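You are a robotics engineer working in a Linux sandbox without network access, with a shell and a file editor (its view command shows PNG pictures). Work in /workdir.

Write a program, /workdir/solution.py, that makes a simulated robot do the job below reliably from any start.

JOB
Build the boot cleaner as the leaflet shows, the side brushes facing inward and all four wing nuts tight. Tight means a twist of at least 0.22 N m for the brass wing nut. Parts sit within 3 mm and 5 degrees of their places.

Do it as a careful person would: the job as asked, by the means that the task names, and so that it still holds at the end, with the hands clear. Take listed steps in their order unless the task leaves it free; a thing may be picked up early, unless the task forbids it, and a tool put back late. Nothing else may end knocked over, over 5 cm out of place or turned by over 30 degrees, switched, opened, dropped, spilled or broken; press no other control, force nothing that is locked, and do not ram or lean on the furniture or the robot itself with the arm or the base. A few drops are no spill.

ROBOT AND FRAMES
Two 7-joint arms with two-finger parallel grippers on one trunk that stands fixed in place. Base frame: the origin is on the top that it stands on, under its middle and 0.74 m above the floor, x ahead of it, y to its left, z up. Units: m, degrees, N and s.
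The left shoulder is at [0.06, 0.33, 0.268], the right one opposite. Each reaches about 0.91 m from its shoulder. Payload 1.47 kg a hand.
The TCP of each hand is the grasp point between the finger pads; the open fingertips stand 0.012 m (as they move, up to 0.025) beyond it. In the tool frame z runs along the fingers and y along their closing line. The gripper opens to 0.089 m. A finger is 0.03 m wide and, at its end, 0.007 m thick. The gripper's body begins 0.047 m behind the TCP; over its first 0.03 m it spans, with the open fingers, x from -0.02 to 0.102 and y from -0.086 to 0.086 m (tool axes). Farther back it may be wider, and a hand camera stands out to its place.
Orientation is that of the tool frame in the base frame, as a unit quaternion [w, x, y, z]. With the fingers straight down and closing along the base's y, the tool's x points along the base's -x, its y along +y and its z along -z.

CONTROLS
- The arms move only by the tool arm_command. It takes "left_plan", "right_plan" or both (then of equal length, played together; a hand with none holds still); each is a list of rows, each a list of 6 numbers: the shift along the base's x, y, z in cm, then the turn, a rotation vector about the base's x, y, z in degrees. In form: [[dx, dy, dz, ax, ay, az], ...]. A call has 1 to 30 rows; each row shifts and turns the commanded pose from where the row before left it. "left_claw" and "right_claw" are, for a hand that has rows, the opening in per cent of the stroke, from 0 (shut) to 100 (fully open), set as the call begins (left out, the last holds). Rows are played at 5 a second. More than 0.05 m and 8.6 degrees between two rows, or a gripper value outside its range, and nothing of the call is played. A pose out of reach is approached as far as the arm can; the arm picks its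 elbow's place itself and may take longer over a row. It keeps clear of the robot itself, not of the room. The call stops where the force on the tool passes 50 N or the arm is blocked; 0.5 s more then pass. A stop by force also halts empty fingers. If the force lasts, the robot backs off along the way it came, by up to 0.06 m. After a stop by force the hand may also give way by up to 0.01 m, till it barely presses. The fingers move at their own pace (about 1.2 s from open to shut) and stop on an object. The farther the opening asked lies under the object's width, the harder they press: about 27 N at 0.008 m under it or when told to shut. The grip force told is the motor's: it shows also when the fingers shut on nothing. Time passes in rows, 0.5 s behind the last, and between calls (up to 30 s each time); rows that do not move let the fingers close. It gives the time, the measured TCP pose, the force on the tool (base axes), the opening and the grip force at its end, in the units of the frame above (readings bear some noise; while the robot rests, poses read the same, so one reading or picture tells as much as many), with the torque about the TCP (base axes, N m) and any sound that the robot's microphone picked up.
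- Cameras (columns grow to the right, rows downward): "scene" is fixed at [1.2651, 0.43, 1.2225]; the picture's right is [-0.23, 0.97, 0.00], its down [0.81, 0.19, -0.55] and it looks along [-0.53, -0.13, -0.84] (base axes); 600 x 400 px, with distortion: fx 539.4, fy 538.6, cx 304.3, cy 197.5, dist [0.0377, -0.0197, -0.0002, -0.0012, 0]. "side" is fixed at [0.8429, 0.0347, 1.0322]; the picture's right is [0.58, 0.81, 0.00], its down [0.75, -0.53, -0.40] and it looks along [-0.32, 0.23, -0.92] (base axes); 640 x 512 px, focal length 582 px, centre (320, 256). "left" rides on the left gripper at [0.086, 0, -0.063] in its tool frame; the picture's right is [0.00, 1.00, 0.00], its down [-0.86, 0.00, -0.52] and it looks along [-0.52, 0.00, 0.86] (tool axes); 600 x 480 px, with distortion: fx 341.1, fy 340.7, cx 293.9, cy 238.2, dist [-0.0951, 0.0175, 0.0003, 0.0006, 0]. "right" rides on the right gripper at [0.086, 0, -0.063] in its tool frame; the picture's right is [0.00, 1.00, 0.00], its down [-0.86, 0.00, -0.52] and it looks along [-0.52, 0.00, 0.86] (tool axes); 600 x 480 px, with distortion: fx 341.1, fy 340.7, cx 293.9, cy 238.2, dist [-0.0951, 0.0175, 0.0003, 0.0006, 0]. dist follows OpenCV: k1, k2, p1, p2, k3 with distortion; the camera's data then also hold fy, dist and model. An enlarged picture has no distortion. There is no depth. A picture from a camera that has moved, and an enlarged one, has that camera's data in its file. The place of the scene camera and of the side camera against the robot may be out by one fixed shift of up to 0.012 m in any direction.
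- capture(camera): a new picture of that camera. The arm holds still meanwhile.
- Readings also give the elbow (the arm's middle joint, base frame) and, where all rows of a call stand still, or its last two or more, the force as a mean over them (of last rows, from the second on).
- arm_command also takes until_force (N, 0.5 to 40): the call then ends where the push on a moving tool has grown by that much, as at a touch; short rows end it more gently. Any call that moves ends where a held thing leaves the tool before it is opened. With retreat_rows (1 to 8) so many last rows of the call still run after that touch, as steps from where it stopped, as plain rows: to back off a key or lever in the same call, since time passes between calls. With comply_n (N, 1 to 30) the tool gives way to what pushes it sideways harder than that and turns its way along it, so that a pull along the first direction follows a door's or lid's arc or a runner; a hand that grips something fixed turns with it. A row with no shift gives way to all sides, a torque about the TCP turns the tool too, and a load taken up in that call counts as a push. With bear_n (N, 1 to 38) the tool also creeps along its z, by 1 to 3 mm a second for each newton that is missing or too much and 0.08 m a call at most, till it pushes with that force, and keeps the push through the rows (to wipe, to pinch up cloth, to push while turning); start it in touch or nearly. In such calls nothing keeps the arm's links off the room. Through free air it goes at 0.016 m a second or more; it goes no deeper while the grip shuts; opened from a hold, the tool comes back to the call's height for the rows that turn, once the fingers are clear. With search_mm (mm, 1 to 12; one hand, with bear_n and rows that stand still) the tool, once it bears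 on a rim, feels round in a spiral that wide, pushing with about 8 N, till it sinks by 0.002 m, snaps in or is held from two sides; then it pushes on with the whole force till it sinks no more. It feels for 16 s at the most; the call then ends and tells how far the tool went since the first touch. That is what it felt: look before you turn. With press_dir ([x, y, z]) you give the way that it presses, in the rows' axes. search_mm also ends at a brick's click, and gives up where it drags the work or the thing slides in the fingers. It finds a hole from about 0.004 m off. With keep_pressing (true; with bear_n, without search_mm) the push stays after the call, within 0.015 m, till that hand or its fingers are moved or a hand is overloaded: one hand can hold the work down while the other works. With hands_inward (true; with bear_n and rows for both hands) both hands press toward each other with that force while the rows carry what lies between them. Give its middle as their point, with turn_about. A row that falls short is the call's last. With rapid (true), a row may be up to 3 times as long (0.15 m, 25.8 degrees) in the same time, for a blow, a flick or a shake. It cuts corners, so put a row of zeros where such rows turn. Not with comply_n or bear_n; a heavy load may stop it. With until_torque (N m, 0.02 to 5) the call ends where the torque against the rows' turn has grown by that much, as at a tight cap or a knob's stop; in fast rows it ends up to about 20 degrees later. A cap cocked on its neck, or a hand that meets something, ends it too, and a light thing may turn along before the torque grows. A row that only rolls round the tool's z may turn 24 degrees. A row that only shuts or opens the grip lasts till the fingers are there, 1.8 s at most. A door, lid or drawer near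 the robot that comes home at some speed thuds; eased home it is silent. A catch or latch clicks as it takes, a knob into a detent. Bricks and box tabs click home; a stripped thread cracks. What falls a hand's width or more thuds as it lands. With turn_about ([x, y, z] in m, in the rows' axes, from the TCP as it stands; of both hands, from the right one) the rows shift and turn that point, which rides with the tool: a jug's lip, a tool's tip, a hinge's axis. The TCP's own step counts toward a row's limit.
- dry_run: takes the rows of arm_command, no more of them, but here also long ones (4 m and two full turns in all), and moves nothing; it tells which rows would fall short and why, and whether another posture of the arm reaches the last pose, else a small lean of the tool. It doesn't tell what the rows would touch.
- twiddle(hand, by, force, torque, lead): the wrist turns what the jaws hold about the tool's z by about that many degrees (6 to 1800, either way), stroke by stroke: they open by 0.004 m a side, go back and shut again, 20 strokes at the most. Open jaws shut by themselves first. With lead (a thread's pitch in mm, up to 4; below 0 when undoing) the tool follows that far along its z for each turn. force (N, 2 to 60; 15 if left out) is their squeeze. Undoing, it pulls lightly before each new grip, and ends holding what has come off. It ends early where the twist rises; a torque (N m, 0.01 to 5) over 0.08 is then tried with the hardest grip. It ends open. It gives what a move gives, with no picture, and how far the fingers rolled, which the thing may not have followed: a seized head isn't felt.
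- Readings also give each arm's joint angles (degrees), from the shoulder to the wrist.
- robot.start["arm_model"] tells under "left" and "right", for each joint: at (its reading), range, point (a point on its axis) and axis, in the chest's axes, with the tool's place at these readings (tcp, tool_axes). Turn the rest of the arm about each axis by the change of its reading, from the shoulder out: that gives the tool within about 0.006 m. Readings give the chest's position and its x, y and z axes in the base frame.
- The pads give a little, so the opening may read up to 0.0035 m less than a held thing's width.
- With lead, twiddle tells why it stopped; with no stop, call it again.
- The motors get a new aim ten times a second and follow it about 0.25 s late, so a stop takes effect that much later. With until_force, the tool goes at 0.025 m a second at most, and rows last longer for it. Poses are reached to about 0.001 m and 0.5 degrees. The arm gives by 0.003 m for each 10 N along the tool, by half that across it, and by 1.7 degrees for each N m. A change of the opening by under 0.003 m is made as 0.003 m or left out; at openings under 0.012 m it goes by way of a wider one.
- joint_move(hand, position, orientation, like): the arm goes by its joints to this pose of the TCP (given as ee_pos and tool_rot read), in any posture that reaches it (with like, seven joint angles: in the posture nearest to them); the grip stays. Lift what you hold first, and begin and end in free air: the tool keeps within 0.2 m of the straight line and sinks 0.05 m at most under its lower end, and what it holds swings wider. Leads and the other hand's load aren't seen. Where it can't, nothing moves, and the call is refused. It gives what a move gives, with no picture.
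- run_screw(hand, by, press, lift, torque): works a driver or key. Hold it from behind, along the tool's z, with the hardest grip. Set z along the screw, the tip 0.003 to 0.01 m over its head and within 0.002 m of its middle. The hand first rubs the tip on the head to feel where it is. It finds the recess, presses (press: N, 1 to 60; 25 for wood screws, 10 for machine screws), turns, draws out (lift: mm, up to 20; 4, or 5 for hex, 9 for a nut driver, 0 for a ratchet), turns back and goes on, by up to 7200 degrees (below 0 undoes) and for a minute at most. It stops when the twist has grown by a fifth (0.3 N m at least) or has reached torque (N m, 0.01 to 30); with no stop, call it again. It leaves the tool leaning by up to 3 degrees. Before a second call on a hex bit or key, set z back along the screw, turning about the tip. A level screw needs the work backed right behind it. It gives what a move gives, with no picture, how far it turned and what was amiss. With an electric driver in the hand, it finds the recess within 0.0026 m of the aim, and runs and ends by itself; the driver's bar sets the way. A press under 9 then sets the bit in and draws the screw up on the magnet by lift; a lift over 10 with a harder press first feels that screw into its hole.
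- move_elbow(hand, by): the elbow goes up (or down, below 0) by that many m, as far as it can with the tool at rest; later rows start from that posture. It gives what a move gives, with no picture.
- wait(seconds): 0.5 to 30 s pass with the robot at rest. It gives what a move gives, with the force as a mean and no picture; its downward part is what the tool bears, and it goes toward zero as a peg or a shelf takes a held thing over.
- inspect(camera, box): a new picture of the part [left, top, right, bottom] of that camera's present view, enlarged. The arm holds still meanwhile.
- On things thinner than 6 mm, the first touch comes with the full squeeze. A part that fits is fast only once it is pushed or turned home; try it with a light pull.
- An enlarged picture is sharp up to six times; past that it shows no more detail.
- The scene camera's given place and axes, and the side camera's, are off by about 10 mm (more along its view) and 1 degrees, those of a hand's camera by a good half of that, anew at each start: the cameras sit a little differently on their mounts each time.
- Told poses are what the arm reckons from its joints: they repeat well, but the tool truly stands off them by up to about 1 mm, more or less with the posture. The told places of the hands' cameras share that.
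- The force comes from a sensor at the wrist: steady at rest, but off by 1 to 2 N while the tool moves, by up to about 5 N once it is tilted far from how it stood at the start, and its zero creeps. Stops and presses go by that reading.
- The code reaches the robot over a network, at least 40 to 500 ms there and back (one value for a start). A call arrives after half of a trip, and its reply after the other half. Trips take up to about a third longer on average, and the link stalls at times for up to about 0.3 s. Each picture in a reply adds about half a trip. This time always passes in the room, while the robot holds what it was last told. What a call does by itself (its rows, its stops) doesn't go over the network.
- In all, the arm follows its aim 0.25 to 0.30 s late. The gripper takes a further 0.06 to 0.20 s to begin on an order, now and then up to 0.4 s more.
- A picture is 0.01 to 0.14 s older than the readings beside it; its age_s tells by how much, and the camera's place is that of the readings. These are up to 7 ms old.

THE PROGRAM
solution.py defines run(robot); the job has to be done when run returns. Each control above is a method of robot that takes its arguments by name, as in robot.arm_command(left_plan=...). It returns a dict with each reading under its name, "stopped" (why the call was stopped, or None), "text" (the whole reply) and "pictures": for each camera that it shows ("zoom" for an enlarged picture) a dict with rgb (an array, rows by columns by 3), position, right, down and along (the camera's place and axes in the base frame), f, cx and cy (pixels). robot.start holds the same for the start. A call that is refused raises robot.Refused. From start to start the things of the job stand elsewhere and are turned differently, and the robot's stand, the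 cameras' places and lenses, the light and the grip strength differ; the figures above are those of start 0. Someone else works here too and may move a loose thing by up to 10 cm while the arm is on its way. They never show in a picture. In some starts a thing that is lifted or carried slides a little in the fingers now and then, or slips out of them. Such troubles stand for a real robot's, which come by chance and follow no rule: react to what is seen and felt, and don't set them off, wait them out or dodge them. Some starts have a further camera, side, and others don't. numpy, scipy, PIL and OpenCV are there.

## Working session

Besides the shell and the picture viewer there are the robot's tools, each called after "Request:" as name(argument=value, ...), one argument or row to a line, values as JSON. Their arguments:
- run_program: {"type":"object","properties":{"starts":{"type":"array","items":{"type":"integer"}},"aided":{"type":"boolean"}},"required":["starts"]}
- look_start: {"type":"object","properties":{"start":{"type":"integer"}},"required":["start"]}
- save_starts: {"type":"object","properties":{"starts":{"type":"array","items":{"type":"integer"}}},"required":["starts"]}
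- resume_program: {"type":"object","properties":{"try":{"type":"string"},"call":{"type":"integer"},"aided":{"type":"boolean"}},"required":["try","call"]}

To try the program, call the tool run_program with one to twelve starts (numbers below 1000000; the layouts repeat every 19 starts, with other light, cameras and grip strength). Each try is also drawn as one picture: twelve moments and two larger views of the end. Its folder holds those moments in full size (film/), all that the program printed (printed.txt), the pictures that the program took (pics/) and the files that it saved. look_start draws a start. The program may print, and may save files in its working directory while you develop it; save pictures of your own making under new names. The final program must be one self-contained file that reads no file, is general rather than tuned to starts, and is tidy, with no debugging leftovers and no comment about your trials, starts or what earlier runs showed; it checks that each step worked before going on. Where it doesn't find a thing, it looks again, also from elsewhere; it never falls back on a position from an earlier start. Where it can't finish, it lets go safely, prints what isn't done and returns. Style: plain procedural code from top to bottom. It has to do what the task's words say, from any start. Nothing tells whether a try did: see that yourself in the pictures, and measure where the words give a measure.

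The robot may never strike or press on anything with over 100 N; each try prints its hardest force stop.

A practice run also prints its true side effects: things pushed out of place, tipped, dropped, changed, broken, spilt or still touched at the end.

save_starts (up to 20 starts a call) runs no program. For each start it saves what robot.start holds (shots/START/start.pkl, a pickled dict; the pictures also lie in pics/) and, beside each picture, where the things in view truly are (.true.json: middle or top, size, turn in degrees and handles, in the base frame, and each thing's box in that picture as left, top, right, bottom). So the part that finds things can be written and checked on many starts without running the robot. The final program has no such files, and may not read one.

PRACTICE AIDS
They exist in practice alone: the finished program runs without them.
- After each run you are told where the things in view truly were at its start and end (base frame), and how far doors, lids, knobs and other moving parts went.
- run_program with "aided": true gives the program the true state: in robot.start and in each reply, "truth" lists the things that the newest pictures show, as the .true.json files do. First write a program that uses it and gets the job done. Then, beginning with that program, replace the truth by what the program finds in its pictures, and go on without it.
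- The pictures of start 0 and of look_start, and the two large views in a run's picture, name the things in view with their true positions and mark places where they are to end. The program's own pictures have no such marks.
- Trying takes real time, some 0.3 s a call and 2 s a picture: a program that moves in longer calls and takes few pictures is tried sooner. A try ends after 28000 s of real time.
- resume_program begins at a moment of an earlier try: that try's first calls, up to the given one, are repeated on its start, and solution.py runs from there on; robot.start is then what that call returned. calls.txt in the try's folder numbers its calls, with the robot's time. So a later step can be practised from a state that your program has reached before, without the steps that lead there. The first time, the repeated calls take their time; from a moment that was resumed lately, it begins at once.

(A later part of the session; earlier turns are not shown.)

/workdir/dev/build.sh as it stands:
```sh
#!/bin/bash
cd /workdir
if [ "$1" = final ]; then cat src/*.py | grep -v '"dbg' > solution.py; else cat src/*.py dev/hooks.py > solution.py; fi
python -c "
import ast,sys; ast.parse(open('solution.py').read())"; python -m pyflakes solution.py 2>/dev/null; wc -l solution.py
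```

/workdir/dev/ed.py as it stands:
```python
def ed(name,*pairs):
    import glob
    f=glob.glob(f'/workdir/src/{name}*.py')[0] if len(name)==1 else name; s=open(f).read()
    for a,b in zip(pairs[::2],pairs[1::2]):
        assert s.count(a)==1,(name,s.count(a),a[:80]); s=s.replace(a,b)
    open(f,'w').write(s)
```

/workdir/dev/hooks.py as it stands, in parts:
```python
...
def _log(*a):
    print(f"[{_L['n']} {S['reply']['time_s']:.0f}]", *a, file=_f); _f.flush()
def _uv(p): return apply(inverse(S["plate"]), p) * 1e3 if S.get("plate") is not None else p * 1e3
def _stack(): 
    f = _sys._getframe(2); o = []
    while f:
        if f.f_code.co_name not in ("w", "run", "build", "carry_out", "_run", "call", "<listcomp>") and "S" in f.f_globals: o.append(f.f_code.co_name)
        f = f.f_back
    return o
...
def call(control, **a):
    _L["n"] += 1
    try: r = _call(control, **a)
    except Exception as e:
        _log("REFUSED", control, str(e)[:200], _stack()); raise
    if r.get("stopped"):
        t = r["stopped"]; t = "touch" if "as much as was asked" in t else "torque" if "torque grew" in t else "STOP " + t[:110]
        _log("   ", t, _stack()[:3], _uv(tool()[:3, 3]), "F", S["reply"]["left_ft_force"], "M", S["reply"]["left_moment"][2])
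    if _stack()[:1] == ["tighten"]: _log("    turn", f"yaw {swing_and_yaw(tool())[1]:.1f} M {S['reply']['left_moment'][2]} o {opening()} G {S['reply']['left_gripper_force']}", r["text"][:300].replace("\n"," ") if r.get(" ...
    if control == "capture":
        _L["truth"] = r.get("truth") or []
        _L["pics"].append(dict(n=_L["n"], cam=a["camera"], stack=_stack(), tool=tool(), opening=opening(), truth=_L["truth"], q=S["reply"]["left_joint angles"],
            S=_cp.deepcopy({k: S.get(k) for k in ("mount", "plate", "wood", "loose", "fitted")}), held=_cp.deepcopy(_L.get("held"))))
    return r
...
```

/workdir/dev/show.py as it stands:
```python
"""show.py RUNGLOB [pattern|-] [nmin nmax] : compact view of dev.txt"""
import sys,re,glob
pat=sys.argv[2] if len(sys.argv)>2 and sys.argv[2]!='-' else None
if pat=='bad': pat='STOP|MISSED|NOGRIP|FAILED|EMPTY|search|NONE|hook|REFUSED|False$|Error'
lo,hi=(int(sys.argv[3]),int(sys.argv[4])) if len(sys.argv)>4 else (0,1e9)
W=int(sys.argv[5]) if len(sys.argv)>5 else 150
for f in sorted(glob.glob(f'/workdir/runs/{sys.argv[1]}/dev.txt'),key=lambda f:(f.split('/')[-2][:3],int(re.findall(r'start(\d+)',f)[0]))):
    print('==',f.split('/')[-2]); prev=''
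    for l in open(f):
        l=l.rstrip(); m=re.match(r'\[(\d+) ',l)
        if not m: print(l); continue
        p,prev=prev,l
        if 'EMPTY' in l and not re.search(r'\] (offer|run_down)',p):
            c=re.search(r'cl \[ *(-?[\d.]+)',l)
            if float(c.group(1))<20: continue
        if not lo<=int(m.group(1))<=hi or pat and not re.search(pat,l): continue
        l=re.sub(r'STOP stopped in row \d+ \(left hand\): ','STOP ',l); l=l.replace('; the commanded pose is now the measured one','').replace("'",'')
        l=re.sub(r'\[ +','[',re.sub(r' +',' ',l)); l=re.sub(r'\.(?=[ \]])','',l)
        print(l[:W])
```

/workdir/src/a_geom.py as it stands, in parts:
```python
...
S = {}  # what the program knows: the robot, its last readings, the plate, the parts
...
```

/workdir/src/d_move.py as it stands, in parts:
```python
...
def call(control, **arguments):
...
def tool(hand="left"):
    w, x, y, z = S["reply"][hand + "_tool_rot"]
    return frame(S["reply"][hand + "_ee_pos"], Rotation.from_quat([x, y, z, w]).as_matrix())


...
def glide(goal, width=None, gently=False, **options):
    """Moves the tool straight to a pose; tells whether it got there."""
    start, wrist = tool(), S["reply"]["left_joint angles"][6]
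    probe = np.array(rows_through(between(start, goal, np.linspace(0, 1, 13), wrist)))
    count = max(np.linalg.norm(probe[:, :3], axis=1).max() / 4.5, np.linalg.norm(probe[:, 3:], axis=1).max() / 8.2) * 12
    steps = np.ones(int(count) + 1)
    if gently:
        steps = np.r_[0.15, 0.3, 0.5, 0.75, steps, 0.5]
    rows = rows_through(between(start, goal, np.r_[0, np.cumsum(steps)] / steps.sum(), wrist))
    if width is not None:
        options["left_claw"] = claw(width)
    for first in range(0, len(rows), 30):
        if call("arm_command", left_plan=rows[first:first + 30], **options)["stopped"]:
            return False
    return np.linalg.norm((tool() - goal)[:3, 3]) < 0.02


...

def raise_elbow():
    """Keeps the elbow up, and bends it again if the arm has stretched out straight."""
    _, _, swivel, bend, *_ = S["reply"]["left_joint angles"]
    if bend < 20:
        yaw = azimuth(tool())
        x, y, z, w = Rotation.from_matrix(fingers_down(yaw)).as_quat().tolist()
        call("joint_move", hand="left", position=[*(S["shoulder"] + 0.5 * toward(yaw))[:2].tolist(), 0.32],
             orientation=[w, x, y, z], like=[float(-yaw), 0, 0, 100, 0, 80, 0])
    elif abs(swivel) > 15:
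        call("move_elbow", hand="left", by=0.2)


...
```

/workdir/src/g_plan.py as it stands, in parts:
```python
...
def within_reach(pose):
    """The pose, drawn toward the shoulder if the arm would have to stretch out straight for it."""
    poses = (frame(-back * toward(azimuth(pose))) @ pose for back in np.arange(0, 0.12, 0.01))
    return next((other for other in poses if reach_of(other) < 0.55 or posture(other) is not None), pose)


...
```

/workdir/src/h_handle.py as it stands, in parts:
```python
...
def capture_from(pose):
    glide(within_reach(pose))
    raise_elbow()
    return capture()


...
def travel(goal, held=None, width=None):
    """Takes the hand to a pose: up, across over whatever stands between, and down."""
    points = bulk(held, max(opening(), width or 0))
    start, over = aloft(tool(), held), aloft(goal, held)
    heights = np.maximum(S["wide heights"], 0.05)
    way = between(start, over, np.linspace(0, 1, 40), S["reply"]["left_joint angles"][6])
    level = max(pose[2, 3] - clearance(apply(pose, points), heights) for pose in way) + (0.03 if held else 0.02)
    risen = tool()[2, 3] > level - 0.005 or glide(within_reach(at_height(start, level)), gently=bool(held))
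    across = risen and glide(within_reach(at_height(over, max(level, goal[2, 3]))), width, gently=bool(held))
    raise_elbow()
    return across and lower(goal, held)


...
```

View /workdir/tmp/v.png

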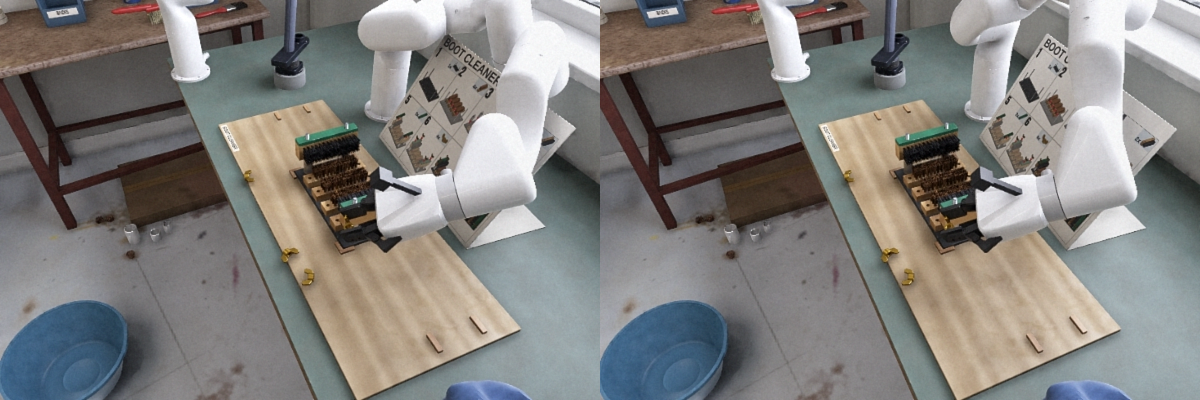

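```bash
cd /workdir/dev && python - <<'E'
from ed import ed
ed('d','''    """Moves the tool straight to a pose; tells whether it got there."""
''','''    """Moves the tool straight to a pose, a long turn in legs; tells whether it got there."""
''',
'''    count = max(np.linalg.norm(probe[:, :3], axis=1).max() / 4.5, np.linalg.norm(probe[:, 3:], axis=1).max() / 8.2) * 12
    steps = np.ones(int(count) + 1)
''','''    way, turn = 12 * np.linalg.norm(probe.reshape(-1, 2, 3), axis=2).max(0)
    steps = np.ones(int(max(way / 4.5, turn / 8.2)) + 1)
''',
'''    for first in range(0, len(rows), 30):
        if call("arm_command", left_plan=rows[first:first + 30], **options)["stopped"]:
            return False
''','''    for number, leg in enumerate(np.array_split(rows, int(max(len(rows) / 30, turn / 75)) + 1)):
        if number:
            raise_elbow()
        if call("arm_command", left_plan=leg.tolist(), **options)["stopped"]:
            return False
''',
'''def raise_elbow():
    """Keeps the elbow up, and bends it again if the arm has stretched out straight."""
    _, _, swivel, bend, *_ = S["reply"]["left_joint angles"]
    if bend < 20:
''','''def raise_elbow():
    """Lifts the elbow if it has sunk sideways, as it does while the hand turns."""
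    if abs(S["reply"]["left_joint angles"][2]) > 15:
        call("move_elbow", hand="left", by=0.2)


def mend_posture():
    """Keeps the elbow up, and bends it again if the arm has stretched out straight."""
    if S["reply"]["left_joint angles"][3] < 20:
''',
'''    elif abs(swivel) > 15:
        call("move_elbow", hand="left", by=0.2)
''','''    raise_elbow()
''')
ed('h','''    glide(within_reach(pose))
    raise_elbow()''','''    glide(within_reach(pose))
    mend_posture()''','''gently=bool(held))
    raise_elbow()''','''gently=bool(held))
    mend_posture()''')
ed('/workdir/dev/hooks.py','''    if _stack()[:1] == ["tighten"]:''','''    _q = S["reply"]["left_joint angles"]
    if control == "arm_command" and (abs(_q[2]) > 45 or _q[1] > 64): _log("ELBOW", _q, S["reply"]["left_elbow"], _stack()[:3], _uv(tool()[:3, 3]))
    if _stack()[:1] == ["tighten"]:''')
E
cd ..; dev/build.sh; sed -n '/^def glide/,/^def park/p' src/d_move.py; grep -n 'raise_elbow\|mend_posture' src/*.py
```

```text
1716 solution.py
def glide(goal, width=None, gently=False, **options):
    """Moves the tool straight to a pose, a long turn in legs; tells whether it got there."""
    start, wrist = tool(), S["reply"]["left_joint angles"][6]
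    probe = np.array(rows_through(between(start, goal, np.linspace(0, 1, 13), wrist)))
    way, turn = 12 * np.linalg.norm(probe.reshape(-1, 2, 3), axis=2).max(0)
    steps = np.ones(int(max(way / 4.5, turn / 8.2)) + 1)
    if gently:
        steps = np.r_[0.15, 0.3, 0.5, 0.75, steps, 0.5]
    rows = rows_through(between(start, goal, np.r_[0, np.cumsum(steps)] / steps.sum(), wrist))
    if width is not None:
        options["left_claw"] = claw(width)
    for number, leg in enumerate(np.array_split(rows, int(max(len(rows) / 30, turn / 75)) + 1)):
        if number:
            raise_elbow()
        if call("arm_command", left_plan=leg.tolist(), **options)["stopped"]:
            return False
    return np.linalg.norm((tool() - goal)[:3, 3]) < 0.02


def grip(width):
    call("arm_command", left_plan=[[0.0] * 6], left_claw=claw(width))


def come_to_rest():
    call("arm_command", left_plan=[[0.0] * 6])


def raise_elbow():
    """Lifts the elbow if it has sunk sideways, as it does while the hand turns."""
    if abs(S["reply"]["left_joint angles"][2]) > 15:
        call("move_elbow", hand="left", by=0.2)


def mend_posture():
    """Keeps the elbow up, and bends it again if the arm has stretched out straight."""
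    if S["reply"]["left_joint angles"][3] < 20:
        yaw = azimuth(tool())
        x, y, z, w = Rotation.from_matrix(fingers_down(yaw)).as_quat().tolist()
        call("joint_move", hand="left", position=[*(S["shoulder"] + 0.5 * toward(yaw))[:2].tolist(), 0.32],
             orientation=[w, x, y, z], like=[float(-yaw), 0, 0, 100, 0, 80, 0])
    raise_elbow()


def park_right_arm():
src/d_move.py:63:            raise_elbow()
src/d_move.py:77:def raise_elbow():
src/d_move.py:83:def mend_posture():
src/d_move.py:90:    raise_elbow()
src/h_handle.py:26:    mend_posture()
src/h_handle.py:91:    mend_posture()
```

Request:
run_program(
  starts=[171,173,174,176,178,179,180,181,183,184,186,188],
)

```text
start 171: the program ran to its end; ended at 1755 s after 898 calls; force stops 0; side effects: none; picture: runs/031_start171/film.png
truly, at the start (base frame, m): sole brush middle [0.315, 0.223, 0.03], turned 45.0 degrees; sole brush middle [0.271, 0.179, 0.03], turned 45.0 degrees; sole brush middle [0.583, 0.491, 0.03], turned 45.0 degrees; sole brush middle [0.627, 0.535, 0.03], turned 45.0 degrees; side brush middle [0.22, 0.128, 0.029], turned 45.0 degrees; top rail middle [0.172, 0.08, 0.021], turned 45.0 degrees; side brush middle [0.678, 0.586, 0.029], turned -135.0 degrees; top rail middle [0.726, 0.634, 0.021], turned 45.0 degrees; spacer sleeve middle [0.532, 0.223, 0.034], turned -149.0 degrees; spacer sleeve middle [0.368, 0.06, 0.034], turned 0.0 degrees; spacer sleeve middle [0.6, 0.308, 0.034], turned 87.0 degrees; spacer sleeve middle [0.707, 0.472, 0.034], turned 39.0 degrees; brass wing nut middle [0.667, 0.29, 0.017], turned 155.0 degrees; brass wing nut middle [0.618, 0.243, 0.017], turned -153.0 degrees; brass wing nut middle [0.706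, 0.348, 0.017], turned 13.0 degrees; brass wing nut middle [0.479, 0.101, 0.017], turned -141.0 degrees
truly, at the end (base frame, m): sole brush middle [0.443, 0.328, 0.038], turned 45.0 degrees; sole brush middle [0.408, 0.293, 0.038], turned 45.0 degrees; sole brush middle [0.479, 0.364, 0.038], turned 45.0 degrees; sole brush middle [0.514, 0.399, 0.038], turned 45.0 degrees; side brush middle [0.388, 0.272, 0.087], turned 45.0 degrees; top rail middle [0.378, 0.263, 0.111], turned 45.0 degrees; side brush middle [0.535, 0.42, 0.087], turned -135.0 degrees; top rail middle [0.544, 0.43, 0.111], turned 45.0 degrees; spacer sleeve middle [0.412, 0.228, 0.042], turned -175.0 degrees; spacer sleeve middle [0.341, 0.299, 0.042], turned 62.0 degrees; spacer sleeve middle [0.579, 0.394, 0.042], turned 117.0 degrees; spacer sleeve middle [0.509, 0.466, 0.042], turned 77.0 degrees; brass wing nut middle [0.508, 0.465, 0.126], turned 171.0 degrees; brass wing nut middle [0.579, 0.394, 0.126], turned 166.0 degrees; brass wing nut middle [0.412, 0.227, 0.126], turned 142.0 degrees; brass wing nut middle [0.341, 0.298, 0.126], turned 152.0 degrees
The boot cleaner is built and its wing nuts are tight.
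calls 898 time 1755.0 cpu 79

start 173: the program ran to its end; ended at 1836 s after 993 calls; force stops 0; side effects: none; picture: runs/031_start173/film.png
truly, at the start (base frame, m): sole brush middle [0.385, 0.223, 0.03], turned 45.0 degrees; sole brush middle [0.342, 0.179, 0.03], turned 45.0 degrees; sole brush middle [0.654, 0.491, 0.03], turned 45.0 degrees; sole brush middle [0.698, 0.535, 0.03], turned 45.0 degrees; side brush middle [0.291, 0.128, 0.029], turned 45.0 degrees; top rail middle [0.243, 0.08, 0.021], turned 45.0 degrees; side brush middle [0.853, 0.458, 0.029], turned 137.0 degrees; top rail middle [0.797, 0.634, 0.021], turned 45.0 degrees; spacer sleeve middle [0.476, 0.101, 0.034], turned -11.0 degrees; spacer sleeve middle [0.609, 0.26, 0.034], turned -88.0 degrees; spacer sleeve middle [0.58, 0.215, 0.034], turned 40.0 degrees; spacer sleeve middle [0.792, 0.486, 0.034], turned -124.0 degrees; brass wing nut middle [0.425, 0.013, 0.017], turned 40.0 degrees; brass wing nut middle [0.512, 0.063, 0.017], turned 43.0 degrees; brass wing nut middle [0.535, 0.144, 0.017], turned 165.0 degrees; brass wing nut middle [0.77, 0.385, 0.017], turned 51.0 degrees
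truly, at the end (base frame, m): sole brush middle [0.513, 0.328, 0.038], turned 45.0 degrees; sole brush middle [0.479, 0.293, 0.038], turned 45.0 degrees; sole brush middle [0.548, 0.365, 0.038], turned 45.0 degrees; sole brush middle [0.584, 0.399, 0.038], turned 45.0 degrees; side brush middle [0.457, 0.272, 0.087], turned 45.0 degrees; top rail middle [0.448, 0.263, 0.111], turned 45.0 degrees; side brush middle [0.605, 0.42, 0.087], turned -135.0 degrees; top rail middle [0.615, 0.43, 0.111], turned -135.0 degrees; spacer sleeve middle [0.412, 0.298, 0.042], turned 44.0 degrees; spacer sleeve middle [0.65, 0.395, 0.042], turned -86.0 degrees; spacer sleeve middle [0.483, 0.227, 0.042], turned 11.0 degrees; spacer sleeve middle [0.579, 0.466, 0.042], turned -105.0 degrees; brass wing nut middle [0.579, 0.465, 0.126], turned 174.0 degrees; brass wing nut middle [0.649, 0.395, 0.126], turned 168.0 degrees; brass wing nut middle [0.483, 0.228, 0.126], turned 147.0 degrees; brass wing nut middle [0.412, 0.298, 0.126], turned 154.0 degrees
The boot cleaner is built and its wing nuts are tight.
calls 993 time 1835.9 cpu 119

start 174: the program ran to its end; ended at 2869 s after 1574 calls; force stops 0; side effects: none; picture: runs/031_start174/film.png
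truly, at the start (base frame, m): sole brush middle [0.385, 0.223, 0.03], turned 45.0 degrees; sole brush middle [0.292, 0.207, 0.03], turned 48.0 degrees; sole brush middle [0.654, 0.491, 0.03], turned 45.0 degrees; sole brush middle [0.698, 0.535, 0.03], turned 45.0 degrees; side brush middle [0.291, 0.128, 0.029], turned 45.0 degrees; top rail middle [0.243, 0.08, 0.021], turned 45.0 degrees; side brush middle [0.706, 0.624, 0.029], turned -125.0 degrees; top rail middle [0.797, 0.634, 0.021], turned 45.0 degrees; spacer sleeve middle [0.559, 0.204, 0.034], turned 142.0 degrees; spacer sleeve middle [0.431, 0.053, 0.034], turned 88.0 degrees; spacer sleeve middle [0.742, 0.375, 0.034], turned 103.0 degrees; spacer sleeve middle [0.774, 0.453, 0.034], turned -153.0 degrees; brass wing nut middle [0.817, 0.389, 0.017], turned -157.0 degrees; brass wing nut middle [0.521, 0.085, 0.017], turned 173.0 degrees; brass wing nut middle [0.843, 0.435, 0.017], turned 165.0 degrees; brass wing nut middle [0.699, 0.273, 0.017], turned 47.0 degrees
truly, at the end (base frame, m): sole brush middle [0.512, 0.328, 0.038], turned 45.0 degrees; sole brush middle [0.476, 0.293, 0.038], turned 45.0 degrees; sole brush middle [0.547, 0.364, 0.038], turned 45.0 degrees; sole brush middle [0.583, 0.399, 0.038], turned 45.0 degrees; side brush middle [0.457, 0.273, 0.087], turned 45.0 degrees; top rail middle [0.447, 0.263, 0.111], turned 45.0 degrees; side brush middle [0.604, 0.42, 0.087], turned -135.0 degrees; top rail middle [0.613, 0.43, 0.111], turned 45.0 degrees; spacer sleeve middle [0.482, 0.227, 0.042], turned 102.0 degrees; spacer sleeve middle [0.578, 0.465, 0.042], turned 125.0 degrees; spacer sleeve middle [0.648, 0.395, 0.042], turned 105.0 degrees; spacer sleeve middle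 [0.411, 0.299, 0.042], turned 47.0 degrees; brass wing nut middle [0.649, 0.395, 0.126], turned -14.0 degrees; brass wing nut middle [0.411, 0.299, 0.126], turned 151.0 degrees; brass wing nut middle [0.578, 0.466, 0.126], turned -8.0 degrees; brass wing nut middle [0.481, 0.228, 0.126], turned -48.0 degrees
The boot cleaner is built and its wing nuts are tight.
calls 1574 time 2868.5 cpu 226

start 176: the program ran to its end; ended at 1531 s after 946 calls; force stops 0; side effects: none; picture: runs/031_start176/film.png
truly, at the start (base frame, m): sole brush middle [0.385, 0.223, 0.03], turned 45.0 degrees; sole brush middle [0.342, 0.179, 0.03], turned 45.0 degrees; sole brush middle [0.654, 0.491, 0.03], turned 45.0 degrees; sole brush middle [0.698, 0.535, 0.03], turned 45.0 degrees; side brush middle [0.291, 0.128, 0.029], turned 45.0 degrees; top rail middle [0.243, 0.08, 0.021], turned 45.0 degrees; side brush middle [0.749, 0.586, 0.029], turned -135.0 degrees; top rail middle [0.797, 0.634, 0.021], turned 45.0 degrees; spacer sleeve middle [0.5, 0.122, 0.034], turned 179.0 degrees; spacer sleeve middle [0.57, 0.216, 0.034], turned 129.0 degrees; spacer sleeve middle [0.679, 0.301, 0.034], turned 88.0 degrees; spacer sleeve middle [0.798, 0.477, 0.034], turned 102.0 degrees; brass wing nut middle [0.394, -0.002, 0.017], turned -161.0 degrees; brass wing nut middle [0.544, 0.163, 0.02], turned 45.0 degrees; brass wing nut middle [0.646, 0.167, 0.008], turned -38.0 degrees; brass wing nut middle [0.672, 0.219, 0.017], turned 91.0 degrees
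truly, at the end (base frame, m): sole brush middle [0.513, 0.329, 0.038], turned 45.0 degrees; sole brush middle [0.478, 0.294, 0.038], turned 45.0 degrees; sole brush middle [0.549, 0.365, 0.038], turned 45.0 degrees; sole brush middle [0.584, 0.399, 0.038], turned 45.0 degrees; side brush middle [0.458, 0.273, 0.087], turned 45.0 degrees; top rail middle [0.447, 0.264, 0.111], turned 45.0 degrees; side brush middle [0.606, 0.42, 0.087], turned -135.0 degrees; top rail middle [0.615, 0.43, 0.111], turned 45.0 degrees; spacer sleeve middle [0.412, 0.299, 0.042], turned -127.0 degrees; spacer sleeve middle [0.483, 0.229, 0.042], turned -159.0 degrees; spacer sleeve middle [0.65, 0.394, 0.042], turned 112.0 degrees; spacer sleeve middle [0.579, 0.465, 0.042], turned 125.0 degrees; brass wing nut middle [0.579, 0.465, 0.126], turned -5.0 degrees; brass wing nut middle [0.412, 0.299, 0.126], turned 155.0 degrees; brass wing nut middle [0.65, 0.394, 0.126], turned 165.0 degrees; brass wing nut middle [0.482, 0.228, 0.126], turned 143.0 degrees
The boot cleaner is built and its wing nuts are tight.
calls 946 time 1531.2 cpu 117

start 178: the program ran to its end; ended at 1456 s after 882 calls; force stops 0; side effects: none; picture: runs/031_start178/film.png
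truly, at the start (base frame, m): sole brush middle [0.385, 0.223, 0.03], turned 45.0 degrees; sole brush middle [0.342, 0.179, 0.03], turned 45.0 degrees; sole brush middle [0.654, 0.491, 0.03], turned 45.0 degrees; sole brush middle [0.698, 0.535, 0.03], turned 45.0 degrees; side brush middle [0.291, 0.128, 0.029], turned 45.0 degrees; top rail middle [0.243, 0.08, 0.021], turned 45.0 degrees; side brush middle [0.749, 0.586, 0.029], turned -135.0 degrees; top rail middle [0.797, 0.634, 0.021], turned 45.0 degrees; spacer sleeve middle [0.423, 0.088, 0.034], turned -176.0 degrees; spacer sleeve middle [0.392, 0.04, 0.034], turned -66.0 degrees; spacer sleeve middle [0.804, 0.482, 0.034], turned -17.0 degrees; spacer sleeve middle [0.699, 0.338, 0.034], turned -106.0 degrees; brass wing nut middle [0.461, 0.037, 0.017], turned -71.0 degrees; brass wing nut middle [0.544, 0.119, 0.017], turned -5.0 degrees; brass wing nut middle [0.684, 0.194, 0.011], turned -127.0 degrees; brass wing nut middle [0.619, 0.164, 0.017], turned -175.0 degrees
truly, at the end (base frame, m): sole brush middle [0.514, 0.329, 0.038], turned 45.0 degrees; sole brush middle [0.478, 0.293, 0.038], turned 46.0 degrees; sole brush middle [0.549, 0.363, 0.038], turned 45.0 degrees; sole brush middle [0.584, 0.399, 0.038], turned 45.0 degrees; side brush middle [0.458, 0.273, 0.087], turned 45.0 degrees; top rail middle [0.448, 0.263, 0.111], turned 45.0 degrees; side brush middle [0.605, 0.419, 0.087], turned -135.0 degrees; top rail middle [0.615, 0.43, 0.111], turned -135.0 degrees; spacer sleeve middle [0.482, 0.227, 0.042], turned 179.0 degrees; spacer sleeve middle [0.411, 0.299, 0.042], turned -5.0 degrees; spacer sleeve middle [0.579, 0.465, 0.042], turned 35.0 degrees; spacer sleeve middle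 [0.649, 0.395, 0.042], turned -143.0 degrees; brass wing nut middle [0.579, 0.465, 0.126], turned 155.0 degrees; brass wing nut middle [0.412, 0.298, 0.126], turned 151.0 degrees; brass wing nut middle [0.649, 0.394, 0.126], turned -28.0 degrees; brass wing nut middle [0.482, 0.228, 0.126], turned -48.0 degrees
The boot cleaner is built and its wing nuts are tight.
calls 882 time 1456.1 cpu 95

start 179: the program ran to its end; ended at 1731 s after 988 calls; force stops 0; side effects: none; picture: runs/031_start179/film.png
truly, at the start (base frame, m): sole brush middle [0.385, 0.223, 0.03], turned 45.0 degrees; sole brush middle [0.342, 0.179, 0.03], turned 45.0 degrees; sole brush middle [0.654, 0.491, 0.03], turned 45.0 degrees; sole brush middle [0.698, 0.535, 0.03], turned 45.0 degrees; side brush middle [0.291, 0.128, 0.029], turned 45.0 degrees; top rail middle [0.243, 0.08, 0.021], turned 45.0 degrees; side brush middle [0.675, 0.637, 0.029], turned -136.0 degrees; top rail middle [0.797, 0.634, 0.021], turned 45.0 degrees; spacer sleeve middle [0.682, 0.31, 0.034], turned 109.0 degrees; spacer sleeve middle [0.397, 0.08, 0.034], turned 27.0 degrees; spacer sleeve middle [0.744, 0.372, 0.034], turned -29.0 degrees; spacer sleeve middle [0.796, 0.488, 0.034], turned -49.0 degrees; brass wing nut middle [0.377, -0.012, 0.017], turned 2.0 degrees; brass wing nut middle [0.753, 0.313, 0.017], turned -17.0 degrees; brass wing nut middle [0.714, 0.258, 0.017], turned -58.0 degrees; brass wing nut middle [0.826, 0.37, 0.017], turned 105.0 degrees
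truly, at the end (base frame, m): sole brush middle [0.512, 0.328, 0.038], turned 45.0 degrees; sole brush middle [0.477, 0.292, 0.038], turned 45.0 degrees; sole brush middle [0.548, 0.363, 0.038], turned 45.0 degrees; sole brush middle [0.583, 0.398, 0.038], turned 45.0 degrees; side brush middle [0.456, 0.271, 0.087], turned 45.0 degrees; top rail middle [0.446, 0.261, 0.111], turned 45.0 degrees; side brush middle [0.604, 0.419, 0.087], turned -135.0 degrees; top rail middle [0.613, 0.43, 0.111], turned -135.0 degrees; spacer sleeve middle [0.648, 0.394, 0.042], turned 143.0 degrees; spacer sleeve middle [0.482, 0.227, 0.042], turned 7.0 degrees; spacer sleeve middle [0.578, 0.464, 0.042], turned -124.0 degrees; spacer sleeve middle [0.411, 0.298, 0.042], turned -27.0 degrees; brass wing nut middle [0.578, 0.465, 0.126], turned 8.0 degrees; brass wing nut middle [0.411, 0.298, 0.126], turned 149.0 degrees; brass wing nut middle [0.481, 0.227, 0.126], turned 145.0 degrees; brass wing nut middle [0.648, 0.394, 0.126], turned -13.0 degrees
The boot cleaner is built and its wing nuts are tight.
calls 988 time 1731.1 cpu 115

start 180: the program ran to its end; ended at 1795 s after 963 calls; force stops 0; side effects: none; picture: runs/031_start180/film.png
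truly, at the start (base frame, m): sole brush middle [0.385, 0.223, 0.03], turned 45.0 degrees; sole brush middle [0.342, 0.179, 0.03], turned 45.0 degrees; sole brush middle [0.654, 0.491, 0.03], turned 45.0 degrees; sole brush middle [0.698, 0.535, 0.03], turned 45.0 degrees; side brush middle [0.31, 0.12, 0.029], turned 51.0 degrees; top rail middle [0.243, 0.08, 0.021], turned 45.0 degrees; side brush middle [0.749, 0.586, 0.029], turned -135.0 degrees; top rail middle [0.797, 0.634, 0.021], turned 45.0 degrees; spacer sleeve middle [0.443, 0.107, 0.034], turned -66.0 degrees; spacer sleeve middle [0.4, 0.019, 0.034], turned -23.0 degrees; spacer sleeve middle [0.733, 0.408, 0.034], turned -69.0 degrees; spacer sleeve middle [0.792, 0.438, 0.034], turned 45.0 degrees; brass wing nut middle [0.772, 0.376, 0.017], turned -156.0 degrees; brass wing nut middle [0.742, 0.289, 0.017], turned 54.0 degrees; brass wing nut middle [0.463, 0.035, 0.017], turned -62.0 degrees; brass wing nut middle [0.648, 0.206, 0.017], turned -37.0 degrees
truly, at the end (base frame, m): sole brush middle [0.513, 0.328, 0.038], turned 45.0 degrees; sole brush middle [0.477, 0.293, 0.038], turned 45.0 degrees; sole brush middle [0.548, 0.364, 0.038], turned 45.0 degrees; sole brush middle [0.584, 0.399, 0.038], turned 45.0 degrees; side brush middle [0.458, 0.273, 0.087], turned 45.0 degrees; top rail middle [0.448, 0.263, 0.111], turned 45.0 degrees; side brush middle [0.605, 0.42, 0.087], turned -135.0 degrees; top rail middle [0.615, 0.43, 0.111], turned 45.0 degrees; spacer sleeve middle [0.483, 0.228, 0.042], turned -77.0 degrees; spacer sleeve middle [0.412, 0.298, 0.042], turned -101.0 degrees; spacer sleeve middle [0.649, 0.395, 0.042], turned -67.0 degrees; spacer sleeve middle [0.578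, 0.466, 0.042], turned 60.0 degrees; brass wing nut middle [0.649, 0.394, 0.126], turned 165.0 degrees; brass wing nut middle [0.412, 0.298, 0.126], turned 149.0 degrees; brass wing nut middle [0.579, 0.465, 0.126], turned 169.0 degrees; brass wing nut middle [0.482, 0.228, 0.126], turned 146.0 degrees
The boot cleaner is built and its wing nuts are tight.
calls 963 time 1795.1 cpu 103

start 181: the program ran to its end; ended at 1704 s after 935 calls; force stops 0; side effects: none; picture: runs/031_start181/film.png
truly, at the start (base frame, m): sole brush middle [0.385, 0.223, 0.03], turned 45.0 degrees; sole brush middle [0.342, 0.179, 0.03], turned 45.0 degrees; sole brush middle [0.654, 0.491, 0.03], turned 45.0 degrees; sole brush middle [0.698, 0.535, 0.03], turned 45.0 degrees; side brush middle [0.291, 0.128, 0.029], turned 45.0 degrees; top rail middle [0.243, 0.08, 0.021], turned 45.0 degrees; side brush middle [0.749, 0.586, 0.029], turned -135.0 degrees; top rail middle [0.797, 0.634, 0.021], turned 45.0 degrees; spacer sleeve middle [0.404, 0.041, 0.034], turned -149.0 degrees; spacer sleeve middle [0.44, 0.115, 0.034], turned 97.0 degrees; spacer sleeve middle [0.681, 0.343, 0.034], turned 162.0 degrees; spacer sleeve middle [0.766, 0.442, 0.034], turned 125.0 degrees; brass wing nut middle [0.67, 0.274, 0.017], turned 12.0 degrees; brass wing nut middle [0.535, 0.129, 0.017], turned 24.0 degrees; brass wing nut middle [0.841, 0.464, 0.017], turned -58.0 degrees; brass wing nut middle [0.749, 0.302, 0.017], turned -152.0 degrees
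truly, at the end (base frame, m): sole brush middle [0.513, 0.328, 0.038], turned 45.0 degrees; sole brush middle [0.477, 0.294, 0.038], turned 45.0 degrees; sole brush middle [0.549, 0.364, 0.038], turned 45.0 degrees; sole brush middle [0.584, 0.399, 0.038], turned 45.0 degrees; side brush middle [0.457, 0.273, 0.087], turned 45.0 degrees; top rail middle [0.448, 0.263, 0.111], turned 45.0 degrees; side brush middle [0.604, 0.42, 0.087], turned -135.0 degrees; top rail middle [0.615, 0.43, 0.111], turned -135.0 degrees; spacer sleeve middle [0.411, 0.299, 0.042], turned -82.0 degrees; spacer sleeve middle [0.482, 0.228, 0.042], turned -177.0 degrees; spacer sleeve middle [0.649, 0.394, 0.042], turned -170.0 degrees; spacer sleeve middle [0.578, 0.465, 0.042], turned 145.0 degrees; brass wing nut middle [0.482, 0.228, 0.126], turned -33.0 degrees; brass wing nut middle [0.411, 0.299, 0.126], turned 151.0 degrees; brass wing nut middle [0.578, 0.465, 0.126], turned -5.0 degrees; brass wing nut middle [0.649, 0.394, 0.126], turned 164.0 degrees
The boot cleaner is built and its wing nuts are tight.
calls 935 time 1703.7 cpu 111

start 183: the program ran to its end; ended at 1522 s after 952 calls; force stops 0; side effects: none; picture: runs/031_start183/film.png
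truly, at the start (base frame, m): sole brush middle [0.397, 0.184, 0.03], turned -134.0 degrees; sole brush middle [0.342, 0.179, 0.03], turned 45.0 degrees; sole brush middle [0.654, 0.491, 0.03], turned 45.0 degrees; sole brush middle [0.698, 0.535, 0.03], turned 45.0 degrees; side brush middle [0.291, 0.128, 0.029], turned 45.0 degrees; top rail middle [0.243, 0.08, 0.021], turned 45.0 degrees; side brush middle [0.825, 0.504, 0.029], turned -133.0 degrees; top rail middle [0.797, 0.634, 0.021], turned 45.0 degrees; spacer sleeve middle [0.54, 0.199, 0.034], turned -65.0 degrees; spacer sleeve middle [0.599, 0.241, 0.034], turned 22.0 degrees; spacer sleeve middle [0.716, 0.362, 0.034], turned -167.0 degrees; spacer sleeve middle [0.68, 0.325, 0.034], turned -46.0 degrees; brass wing nut middle [0.609, 0.169, 0.017], turned 94.0 degrees; brass wing nut middle [0.424, 0.005, 0.017], turned -171.0 degrees; brass wing nut middle [0.794, 0.363, 0.017], turned -147.0 degrees; brass wing nut middle [0.697, 0.225, 0.009], turned 169.0 degrees
truly, at the end (base frame, m): sole brush middle [0.513, 0.328, 0.038], turned -135.0 degrees; sole brush middle [0.477, 0.294, 0.038], turned 45.0 degrees; sole brush middle [0.549, 0.364, 0.038], turned 45.0 degrees; sole brush middle [0.583, 0.4, 0.038], turned 45.0 degrees; side brush middle [0.457, 0.273, 0.087], turned 45.0 degrees; top rail middle [0.447, 0.263, 0.111], turned 45.0 degrees; side brush middle [0.603, 0.421, 0.087], turned -135.0 degrees; top rail middle [0.614, 0.43, 0.111], turned -135.0 degrees; spacer sleeve middle [0.411, 0.298, 0.042], turned -22.0 degrees; spacer sleeve middle [0.483, 0.228, 0.042], turned -1.0 degrees; spacer sleeve middle [0.578, 0.466, 0.042], turned -105.0 degrees; spacer sleeve middle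 [0.649, 0.394, 0.042], turned -57.0 degrees; brass wing nut middle [0.482, 0.228, 0.126], turned 141.0 degrees; brass wing nut middle [0.578, 0.466, 0.126], turned 166.0 degrees; brass wing nut middle [0.649, 0.395, 0.126], turned 163.0 degrees; brass wing nut middle [0.411, 0.299, 0.126], turned 103.0 degrees
The boot cleaner is built and its wing nuts are tight.
calls 952 time 1521.9 cpu 110

start 184: the program ran to its end; ended at 1483 s after 967 calls; force stops 0; side effects: none; picture: runs/031_start184/film.png
truly, at the start (base frame, m): sole brush middle [0.423, 0.177, 0.03], turned -127.0 degrees; sole brush middle [0.342, 0.179, 0.03], turned 45.0 degrees; sole brush middle [0.654, 0.491, 0.03], turned 45.0 degrees; sole brush middle [0.698, 0.535, 0.03], turned 45.0 degrees; side brush middle [0.291, 0.128, 0.029], turned 45.0 degrees; top rail middle [0.243, 0.08, 0.021], turned 45.0 degrees; side brush middle [0.749, 0.586, 0.029], turned -135.0 degrees; top rail middle [0.797, 0.634, 0.021], turned 45.0 degrees; spacer sleeve middle [0.577, 0.197, 0.034], turned 100.0 degrees; spacer sleeve middle [0.401, 0.07, 0.034], turned 78.0 degrees; spacer sleeve middle [0.663, 0.322, 0.034], turned 107.0 degrees; spacer sleeve middle [0.792, 0.438, 0.034], turned 45.0 degrees; brass wing nut middle [0.628, 0.229, 0.017], turned 120.0 degrees; brass wing nut middle [0.365, -0.007, 0.017], turned -45.0 degrees; brass wing nut middle [0.724, 0.315, 0.017], turned 69.0 degrees; brass wing nut middle [0.584, 0.101, 0.011], turned -114.0 degrees
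truly, at the end (base frame, m): sole brush middle [0.515, 0.329, 0.038], turned -135.0 degrees; sole brush middle [0.479, 0.294, 0.038], turned 45.0 degrees; sole brush middle [0.55, 0.364, 0.038], turned 45.0 degrees; sole brush middle [0.586, 0.399, 0.038], turned 45.0 degrees; side brush middle [0.459, 0.273, 0.087], turned 45.0 degrees; top rail middle [0.449, 0.263, 0.111], turned 45.0 degrees; side brush middle [0.606, 0.42, 0.087], turned -135.0 degrees; top rail middle [0.616, 0.43, 0.111], turned -135.0 degrees; spacer sleeve middle [0.484, 0.227, 0.042], turned 78.0 degrees; spacer sleeve middle [0.413, 0.298, 0.042], turned 135.0 degrees; spacer sleeve middle [0.651, 0.395, 0.042], turned 114.0 degrees; spacer sleeve middle [0.58, 0.465, 0.042], turned 82.0 degrees; brass wing nut middle [0.483, 0.228, 0.126], turned -5.0 degrees; brass wing nut middle [0.58, 0.465, 0.126], turned 172.0 degrees; brass wing nut middle [0.413, 0.299, 0.126], turned 129.0 degrees; brass wing nut middle [0.65, 0.394, 0.126], turned -148.0 degrees
The boot cleaner is built and its wing nuts are tight.
calls 967 time 1482.5 cpu 93

start 186: the program ran to its end; ended at 1888 s after 1129 calls; force stops 3, the hardest at 50 N; side effects: none; picture: runs/031_start186/film.png
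truly, at the start (base frame, m): sole brush middle [0.385, 0.223, 0.03], turned 45.0 degrees; sole brush middle [0.342, 0.179, 0.03], turned 45.0 degrees; sole brush middle [0.654, 0.491, 0.03], turned 45.0 degrees; sole brush middle [0.698, 0.535, 0.03], turned 45.0 degrees; side brush middle [0.291, 0.128, 0.029], turned 45.0 degrees; top rail middle [0.243, 0.08, 0.021], turned 45.0 degrees; side brush middle [0.696, 0.648, 0.029], turned -137.0 degrees; top rail middle [0.797, 0.634, 0.021], turned 45.0 degrees; spacer sleeve middle [0.434, 0.12, 0.034], turned -83.0 degrees; spacer sleeve middle [0.376, 0.051, 0.034], turned 28.0 degrees; spacer sleeve middle [0.709, 0.4, 0.034], turned -90.0 degrees; spacer sleeve middle [0.615, 0.277, 0.034], turned 45.0 degrees; brass wing nut middle [0.646, 0.235, 0.017], turned 135.0 degrees; brass wing nut middle [0.421, 0.001, 0.017], turned -138.0 degrees; brass wing nut middle [0.786, 0.309, 0.011], turned -99.0 degrees; brass wing nut middle [0.626, 0.162, 0.01], turned -121.0 degrees
truly, at the end (base frame, m): sole brush middle [0.514, 0.329, 0.038], turned 45.0 degrees; sole brush middle [0.479, 0.294, 0.038], turned 45.0 degrees; sole brush middle [0.55, 0.364, 0.038], turned 45.0 degrees; sole brush middle [0.586, 0.4, 0.038], turned 45.0 degrees; side brush middle [0.459, 0.273, 0.087], turned 45.0 degrees; top rail middle [0.449, 0.263, 0.111], turned 45.0 degrees; side brush middle [0.606, 0.42, 0.087], turned -135.0 degrees; top rail middle [0.616, 0.43, 0.111], turned -135.0 degrees; spacer sleeve middle [0.483, 0.227, 0.042], turned -93.0 degrees; spacer sleeve middle [0.413, 0.298, 0.042], turned 89.0 degrees; spacer sleeve middle [0.58, 0.466, 0.042], turned -11.0 degrees; spacer sleeve middle [0.651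, 0.394, 0.042], turned 52.0 degrees; brass wing nut middle [0.483, 0.228, 0.126], turned 124.0 degrees; brass wing nut middle [0.65, 0.395, 0.126], turned 160.0 degrees; brass wing nut middle [0.58, 0.465, 0.126], turned -9.0 degrees; brass wing nut middle [0.412, 0.299, 0.126], turned -46.0 degrees
The boot cleaner is built and its wing nuts are tight.
calls 1129 time 1887.5 cpu 138

start 188: the program ran to its end; ended at 2477 s after 1472 calls; force stops 0; side effects: none; picture: runs/031_start188/film.png
truly, at the start (base frame, m): sole brush middle [0.35, 0.258, 0.03], turned 45.0 degrees; sole brush middle [0.306, 0.214, 0.03], turned 45.0 degrees; sole brush middle [0.619, 0.527, 0.03], turned 45.0 degrees; sole brush middle [0.663, 0.571, 0.03], turned 45.0 degrees; side brush middle [0.255, 0.163, 0.029], turned 45.0 degrees; top rail middle [0.207, 0.115, 0.021], turned 45.0 degrees; side brush middle [0.659, 0.672, 0.029], turned -132.0 degrees; top rail middle [0.762, 0.67, 0.021], turned 45.0 degrees; spacer sleeve middle [0.445, 0.163, 0.034], turned 45.0 degrees; spacer sleeve middle [0.368, 0.065, 0.034], turned 55.0 degrees; spacer sleeve middle [0.684, 0.449, 0.034], turned -65.0 degrees; spacer sleeve middle [0.705, 0.408, 0.034], turned -114.0 degrees; brass wing nut middle [0.509, 0.128, 0.017], turned -13.0 degrees; brass wing nut middle [0.28, 0.025, 0.017], turned 10.0 degrees; brass wing nut middle [0.587, 0.242, 0.017], turned -37.0 degrees; brass wing nut middle [0.732, 0.318, 0.008], turned -7.0 degrees
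truly, at the end (base frame, m): sole brush middle [0.478, 0.363, 0.038], turned 45.0 degrees; sole brush middle [0.443, 0.328, 0.038], turned 45.0 degrees; sole brush middle [0.514, 0.399, 0.038], turned 45.0 degrees; sole brush middle [0.549, 0.434, 0.038], turned 45.0 degrees; side brush middle [0.423, 0.308, 0.087], turned 45.0 degrees; top rail middle [0.413, 0.298, 0.111], turned 45.0 degrees; side brush middle [0.569, 0.455, 0.087], turned -135.0 degrees; top rail middle [0.579, 0.464, 0.112], turned -135.0 degrees; spacer sleeve middle [0.447, 0.263, 0.042], turned 38.0 degrees; spacer sleeve middle [0.376, 0.334, 0.042], turned 125.0 degrees; spacer sleeve middle [0.614, 0.43, 0.042], turned -113.0 degrees; spacer sleeve middle [0.543, 0.501, 0.042], turned -73.0 degrees; brass wing nut middle [0.376, 0.333, 0.126], turned -7.0 degrees; brass wing nut middle [0.28, 0.025, 0.017], turned 10.0 degrees; brass wing nut middle [0.447, 0.263, 0.126], turned 148.0 degrees; brass wing nut middle [0.655, 0.539, 0.017], turned 93.0 degrees
Not done: 2 x wing nut and the steps after it.
calls 1472 time 2477.4 cpu 581
```

```bash
cd /workdir; python dev/show.py '031_start188' 'take|put_down|search|check_seat|NOGRIP|carry_out|STOP|located|ELBOW' 480 2000 170 | grep -v touch | cut -c1-150 | head -70; grep -c ELBOW runs/031_*/dev.txt | tr '\n' ' '
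```

```text
== 031_start188
[545 819] check_seat full top rail (118, 0, 90, 90) cl [-4.6 35.1] d 0.20
[549 823] carry_out top rail True cpu30
[561 839] located wing nut [-33 -163.2 0.2] sc [173.9 184 ] cl [81.2 45 82.9 46.9]
[567 850] take ok wing nut [-33 -163 0] lean 90 -> pitch -0 roll -0 yaw -116 w 40.5 proper True at [-17.8 -0 17.6] F 27.6
[580 873] put_down wing nut [-240 -140 5] lean 22 tilt 68
[592 888] located wing nut [-243.7 -140.2 2.6] sc [143.6 147.5] cl [64.1 21.8 80.2 49.7]
[598 898] take ok wing nut [-244 -140 3] lean 0 -> pitch -0 roll 0 yaw 79 w 39.9 proper True at [-0.3 -0 32.6] F 26.9
[637 1010] check_seat full wing nut (-118, -50, 99, 0) cl [14.9 49.4] d 0.76
[645 1021] located wing nut [122 -212.2 -7.1] sc [171.7 198.5] cl [91.1 52 90 55.9]
[650 1029] located wing nut [122.1 -212.1 -7.2] sc [176.1 199.9] cl [89.6 52.9 89.3 56.6 89.1 56.3]
[657 1043] take ok wing nut [122 -212 -7] lean 91 -> pitch 0 roll -0 yaw -38 w 20.7 proper False at [-8.4 -9.3 16.1] F 27.7
[667 1063] put_down wing nut [220 -1 1] lean 91 tilt 0
[676 1075] located wing nut [219.6 -1.3 1.7] sc [118.7 145.7] cl [71.8 47 22.9 51.3]
[681 1085] STOP the held thing left the tool [grip, take, fill_seats] [225.6 -9.6 22.8] F [-0.6, -2.1, 1.1] M 0.0
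[683 1088] take MISSED wing nut [220 -1 2] lean 91 -> pitch 0 roll 0 yaw -26 w 38.7 proper True at [-18 -0.1 16 ] F 0.1
[688 1094] search wing nut near [220 -1 1] -> wing nut [223 -2 -1] lean 123 missing False
[692 1098] approach NOGRIP wing nut [223 -2 -1] lean 123 -> None
[696 1104] search wing nut near [223 -2 -1] -> wing nut [222 -2 -1] lean 91 missing False cpu4
[705 1124] located wing nut [222.3 -1.9 1.4] sc [146.4 173.8] cl [31.3 46.8 89 66.9]
[710 1132] located wing nut [222.5 -1.8 1.5] sc [126.4 160.8] cl [31.6 46.2 88 66.6 35.7 50.8]
[717 1145] take MISSED wing nut [222 -2 1] lean 90 -> pitch 0 roll 0 yaw -20 w 38.7 proper True at [-25 -0 16.4] F 0.0
[784 1271] search wing nut near [222 -2 -1] -> None missing True cpu56
[793 1289] located wing nut [-169.4 -189.1 0.2] sc [176.6 185.4] cl [86.1 44.8 75.8 50.9]
[799 1299] take ok wing nut [-169 -189 0] lean 90 -> pitch 0 roll 0 yaw -77 w 40.5 proper True at [-17.9 0 18.1] F 27.5
[811 1321] put_down wing nut [-179 -140 5] lean 22 tilt 68
[825 1340] located wing nut [-183.7 -141.5 2.6] sc [143.6 149.8] cl [64.3 22.7 79.6 49 ]
[831 1350] take ok wing nut [-184 -141 3] lean 0 -> pitch 0 roll 0 yaw 73 w 39.9 proper True at [-0.2 -0 32.6] F 27.3
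[874 1466] check_seat full wing nut (-118, 50, 99, 0) cl [23.9 48.7] d 0.65
[906 1519] search wing nut near [-118 50 164] -> wing nut [224 -3 1] lean 85 missing False cpu21
[911 1531] approach NOGRIP wing nut [224 -3 1] lean 85 -> None cpu4
[921 1549] search wing nut near [224 -3 1] -> wing nut [224 -3 0] lean 90 missing False cpu5
[925 1554] approach NOGRIP wing nut [224 -3 0] lean 90 -> None cpu4
[934 1571] search wing nut near [224 -3 0] -> wing nut [223 -3 0] lean 90 missing False cpu5
[938 1576] approach NOGRIP wing nut [223 -3 0] lean 90 -> None cpu4
[947 1593] search wing nut near [223 -3 0] -> wing nut [224 -3 0] lean 90 missing False cpu5
[951 1598] approach NOGRIP wing nut [224 -3 0] lean 90 -> None cpu4
[960 1615] search wing nut near [224 -3 0] -> wing nut [224 -3 0] lean 90 missing False cpu5
[964 1620] approach NOGRIP wing nut [224 -3 0] lean 90 -> None cpu4
[973 1637] search wing nut near [224 -3 0] -> wing nut [223 -3 0] lean 90 missing False cpu5
[977 1643] approach NOGRIP wing nut [223 -3 0] lean 90 -> None cpu4
[986 1660] search wing nut near [223 -3 0] -> wing nut [224 -3 0] lean 90 missing False cpu5
[990 1665] approach NOGRIP wing nut [224 -3 0] lean 90 -> None cpu4
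[999 1682] search wing nut near [224 -3 0] -> wing nut [223 -3 0] lean 90 missing False cpu4
[1003 1687] approach NOGRIP wing nut [223 -3 0] lean 90 -> None cpu4
[1012 1704] search wing nut near [223 -3 0] -> wing nut [223 -4 0] lean 90 missing False cpu5
[1016 1709] approach NOGRIP wing nut [223 -4 0] lean 90 -> None cpu4
[1025 1726] search wing nut near [223 -4 0] -> wing nut [224 -3 0] lean 90 missing False cpu4
[1029 1731] approach NOGRIP wing nut [224 -3 0] lean 90 -> None cpu4
[1038 1748] search wing nut near [224 -3 0] -> wing nut [224 -3 0] lean 90 missing False cpu5
[1042 1753] approach NOGRIP wing nut [224 -3 0] lean 90 -> None cpu4
[1051 1770] search wing nut near [224 -3 0] -> wing nut [224 -3 0] lean 90 missing False cpu5
[1055 1775] approach NOGRIP wing nut [224 -3 0] lean 90 -> None cpu4
[1064 1792] search wing nut near [224 -3 0] -> wing nut [223 -3 0] lean 90 missing False cpu5
[1068 1797] approach NOGRIP wing nut [223 -3 0] lean 90 -> None cpu4
[1077 1813] search wing nut near [223 -3 0] -> wing nut [224 -3 0] lean 90 missing False cpu5
[1081 1819] approach NOGRIP wing nut [224 -3 0] lean 90 -> None cpu4
[1090 1835] search wing nut near [224 -3 0] -> wing nut [224 -3 0] lean 90 missing False cpu5
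[1094 1840] approach NOGRIP wing nut [224 -3 0] lean 90 -> None cpu4
[1103 1858] search wing nut near [224 -3 0] -> wing nut [224 -3 0] lean 90 missing False cpu5
[1107 1863] approach NOGRIP wing nut [224 -3 0] lean 90 -> None cpu4
[1116 1879] search wing nut near [224 -3 0] -> wing nut [224 -3 0] lean 90 missing False cpu5
[1120 1884] approach NOGRIP wing nut [224 -3 0] lean 90 -> None cpu4
[1129 1901] search wing nut near [224 -3 0] -> wing nut [223 -3 0] lean 90 missing False cpu5
[1133 1906] approach NOGRIP wing nut [223 -3 0] lean 90 -> None cpu4
[1142 1923] search wing nut near [223 -3 0] -> wing nut [223 -3 0] lean 90 missing False cpu5
[1146 1928] approach NOGRIP wing nut [223 -3 0] lean 90 -> None cpu4
[1155 1945] search wing nut near [223 -3 0] -> wing nut [224 -3 0] lean 90 missing False cpu5
[1159 1950] approach NOGRIP wing nut [224 -3 0] lean 90 -> None cpu4
[1168 1968] search wing nut near [224 -3 0] -> wing nut [224 -3 0] lean 90 missing False cpu5
runs/031_start171/dev.txt:1 runs/031_start173/dev.txt:24 runs/031_start174/dev.txt:17 runs/031_start176/dev.txt:1 runs/031_start178/dev.txt:2 runs/031_start179/dev.txt:1 runs/031_start180/dev.txt:20 runs/031_start181/dev.txt:2 runs/031_start183/dev.txt:2 runs/031_start184/dev.txt:2 runs/031_start186/dev.txt:1 runs/031_start188/dev.txt:0 
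```

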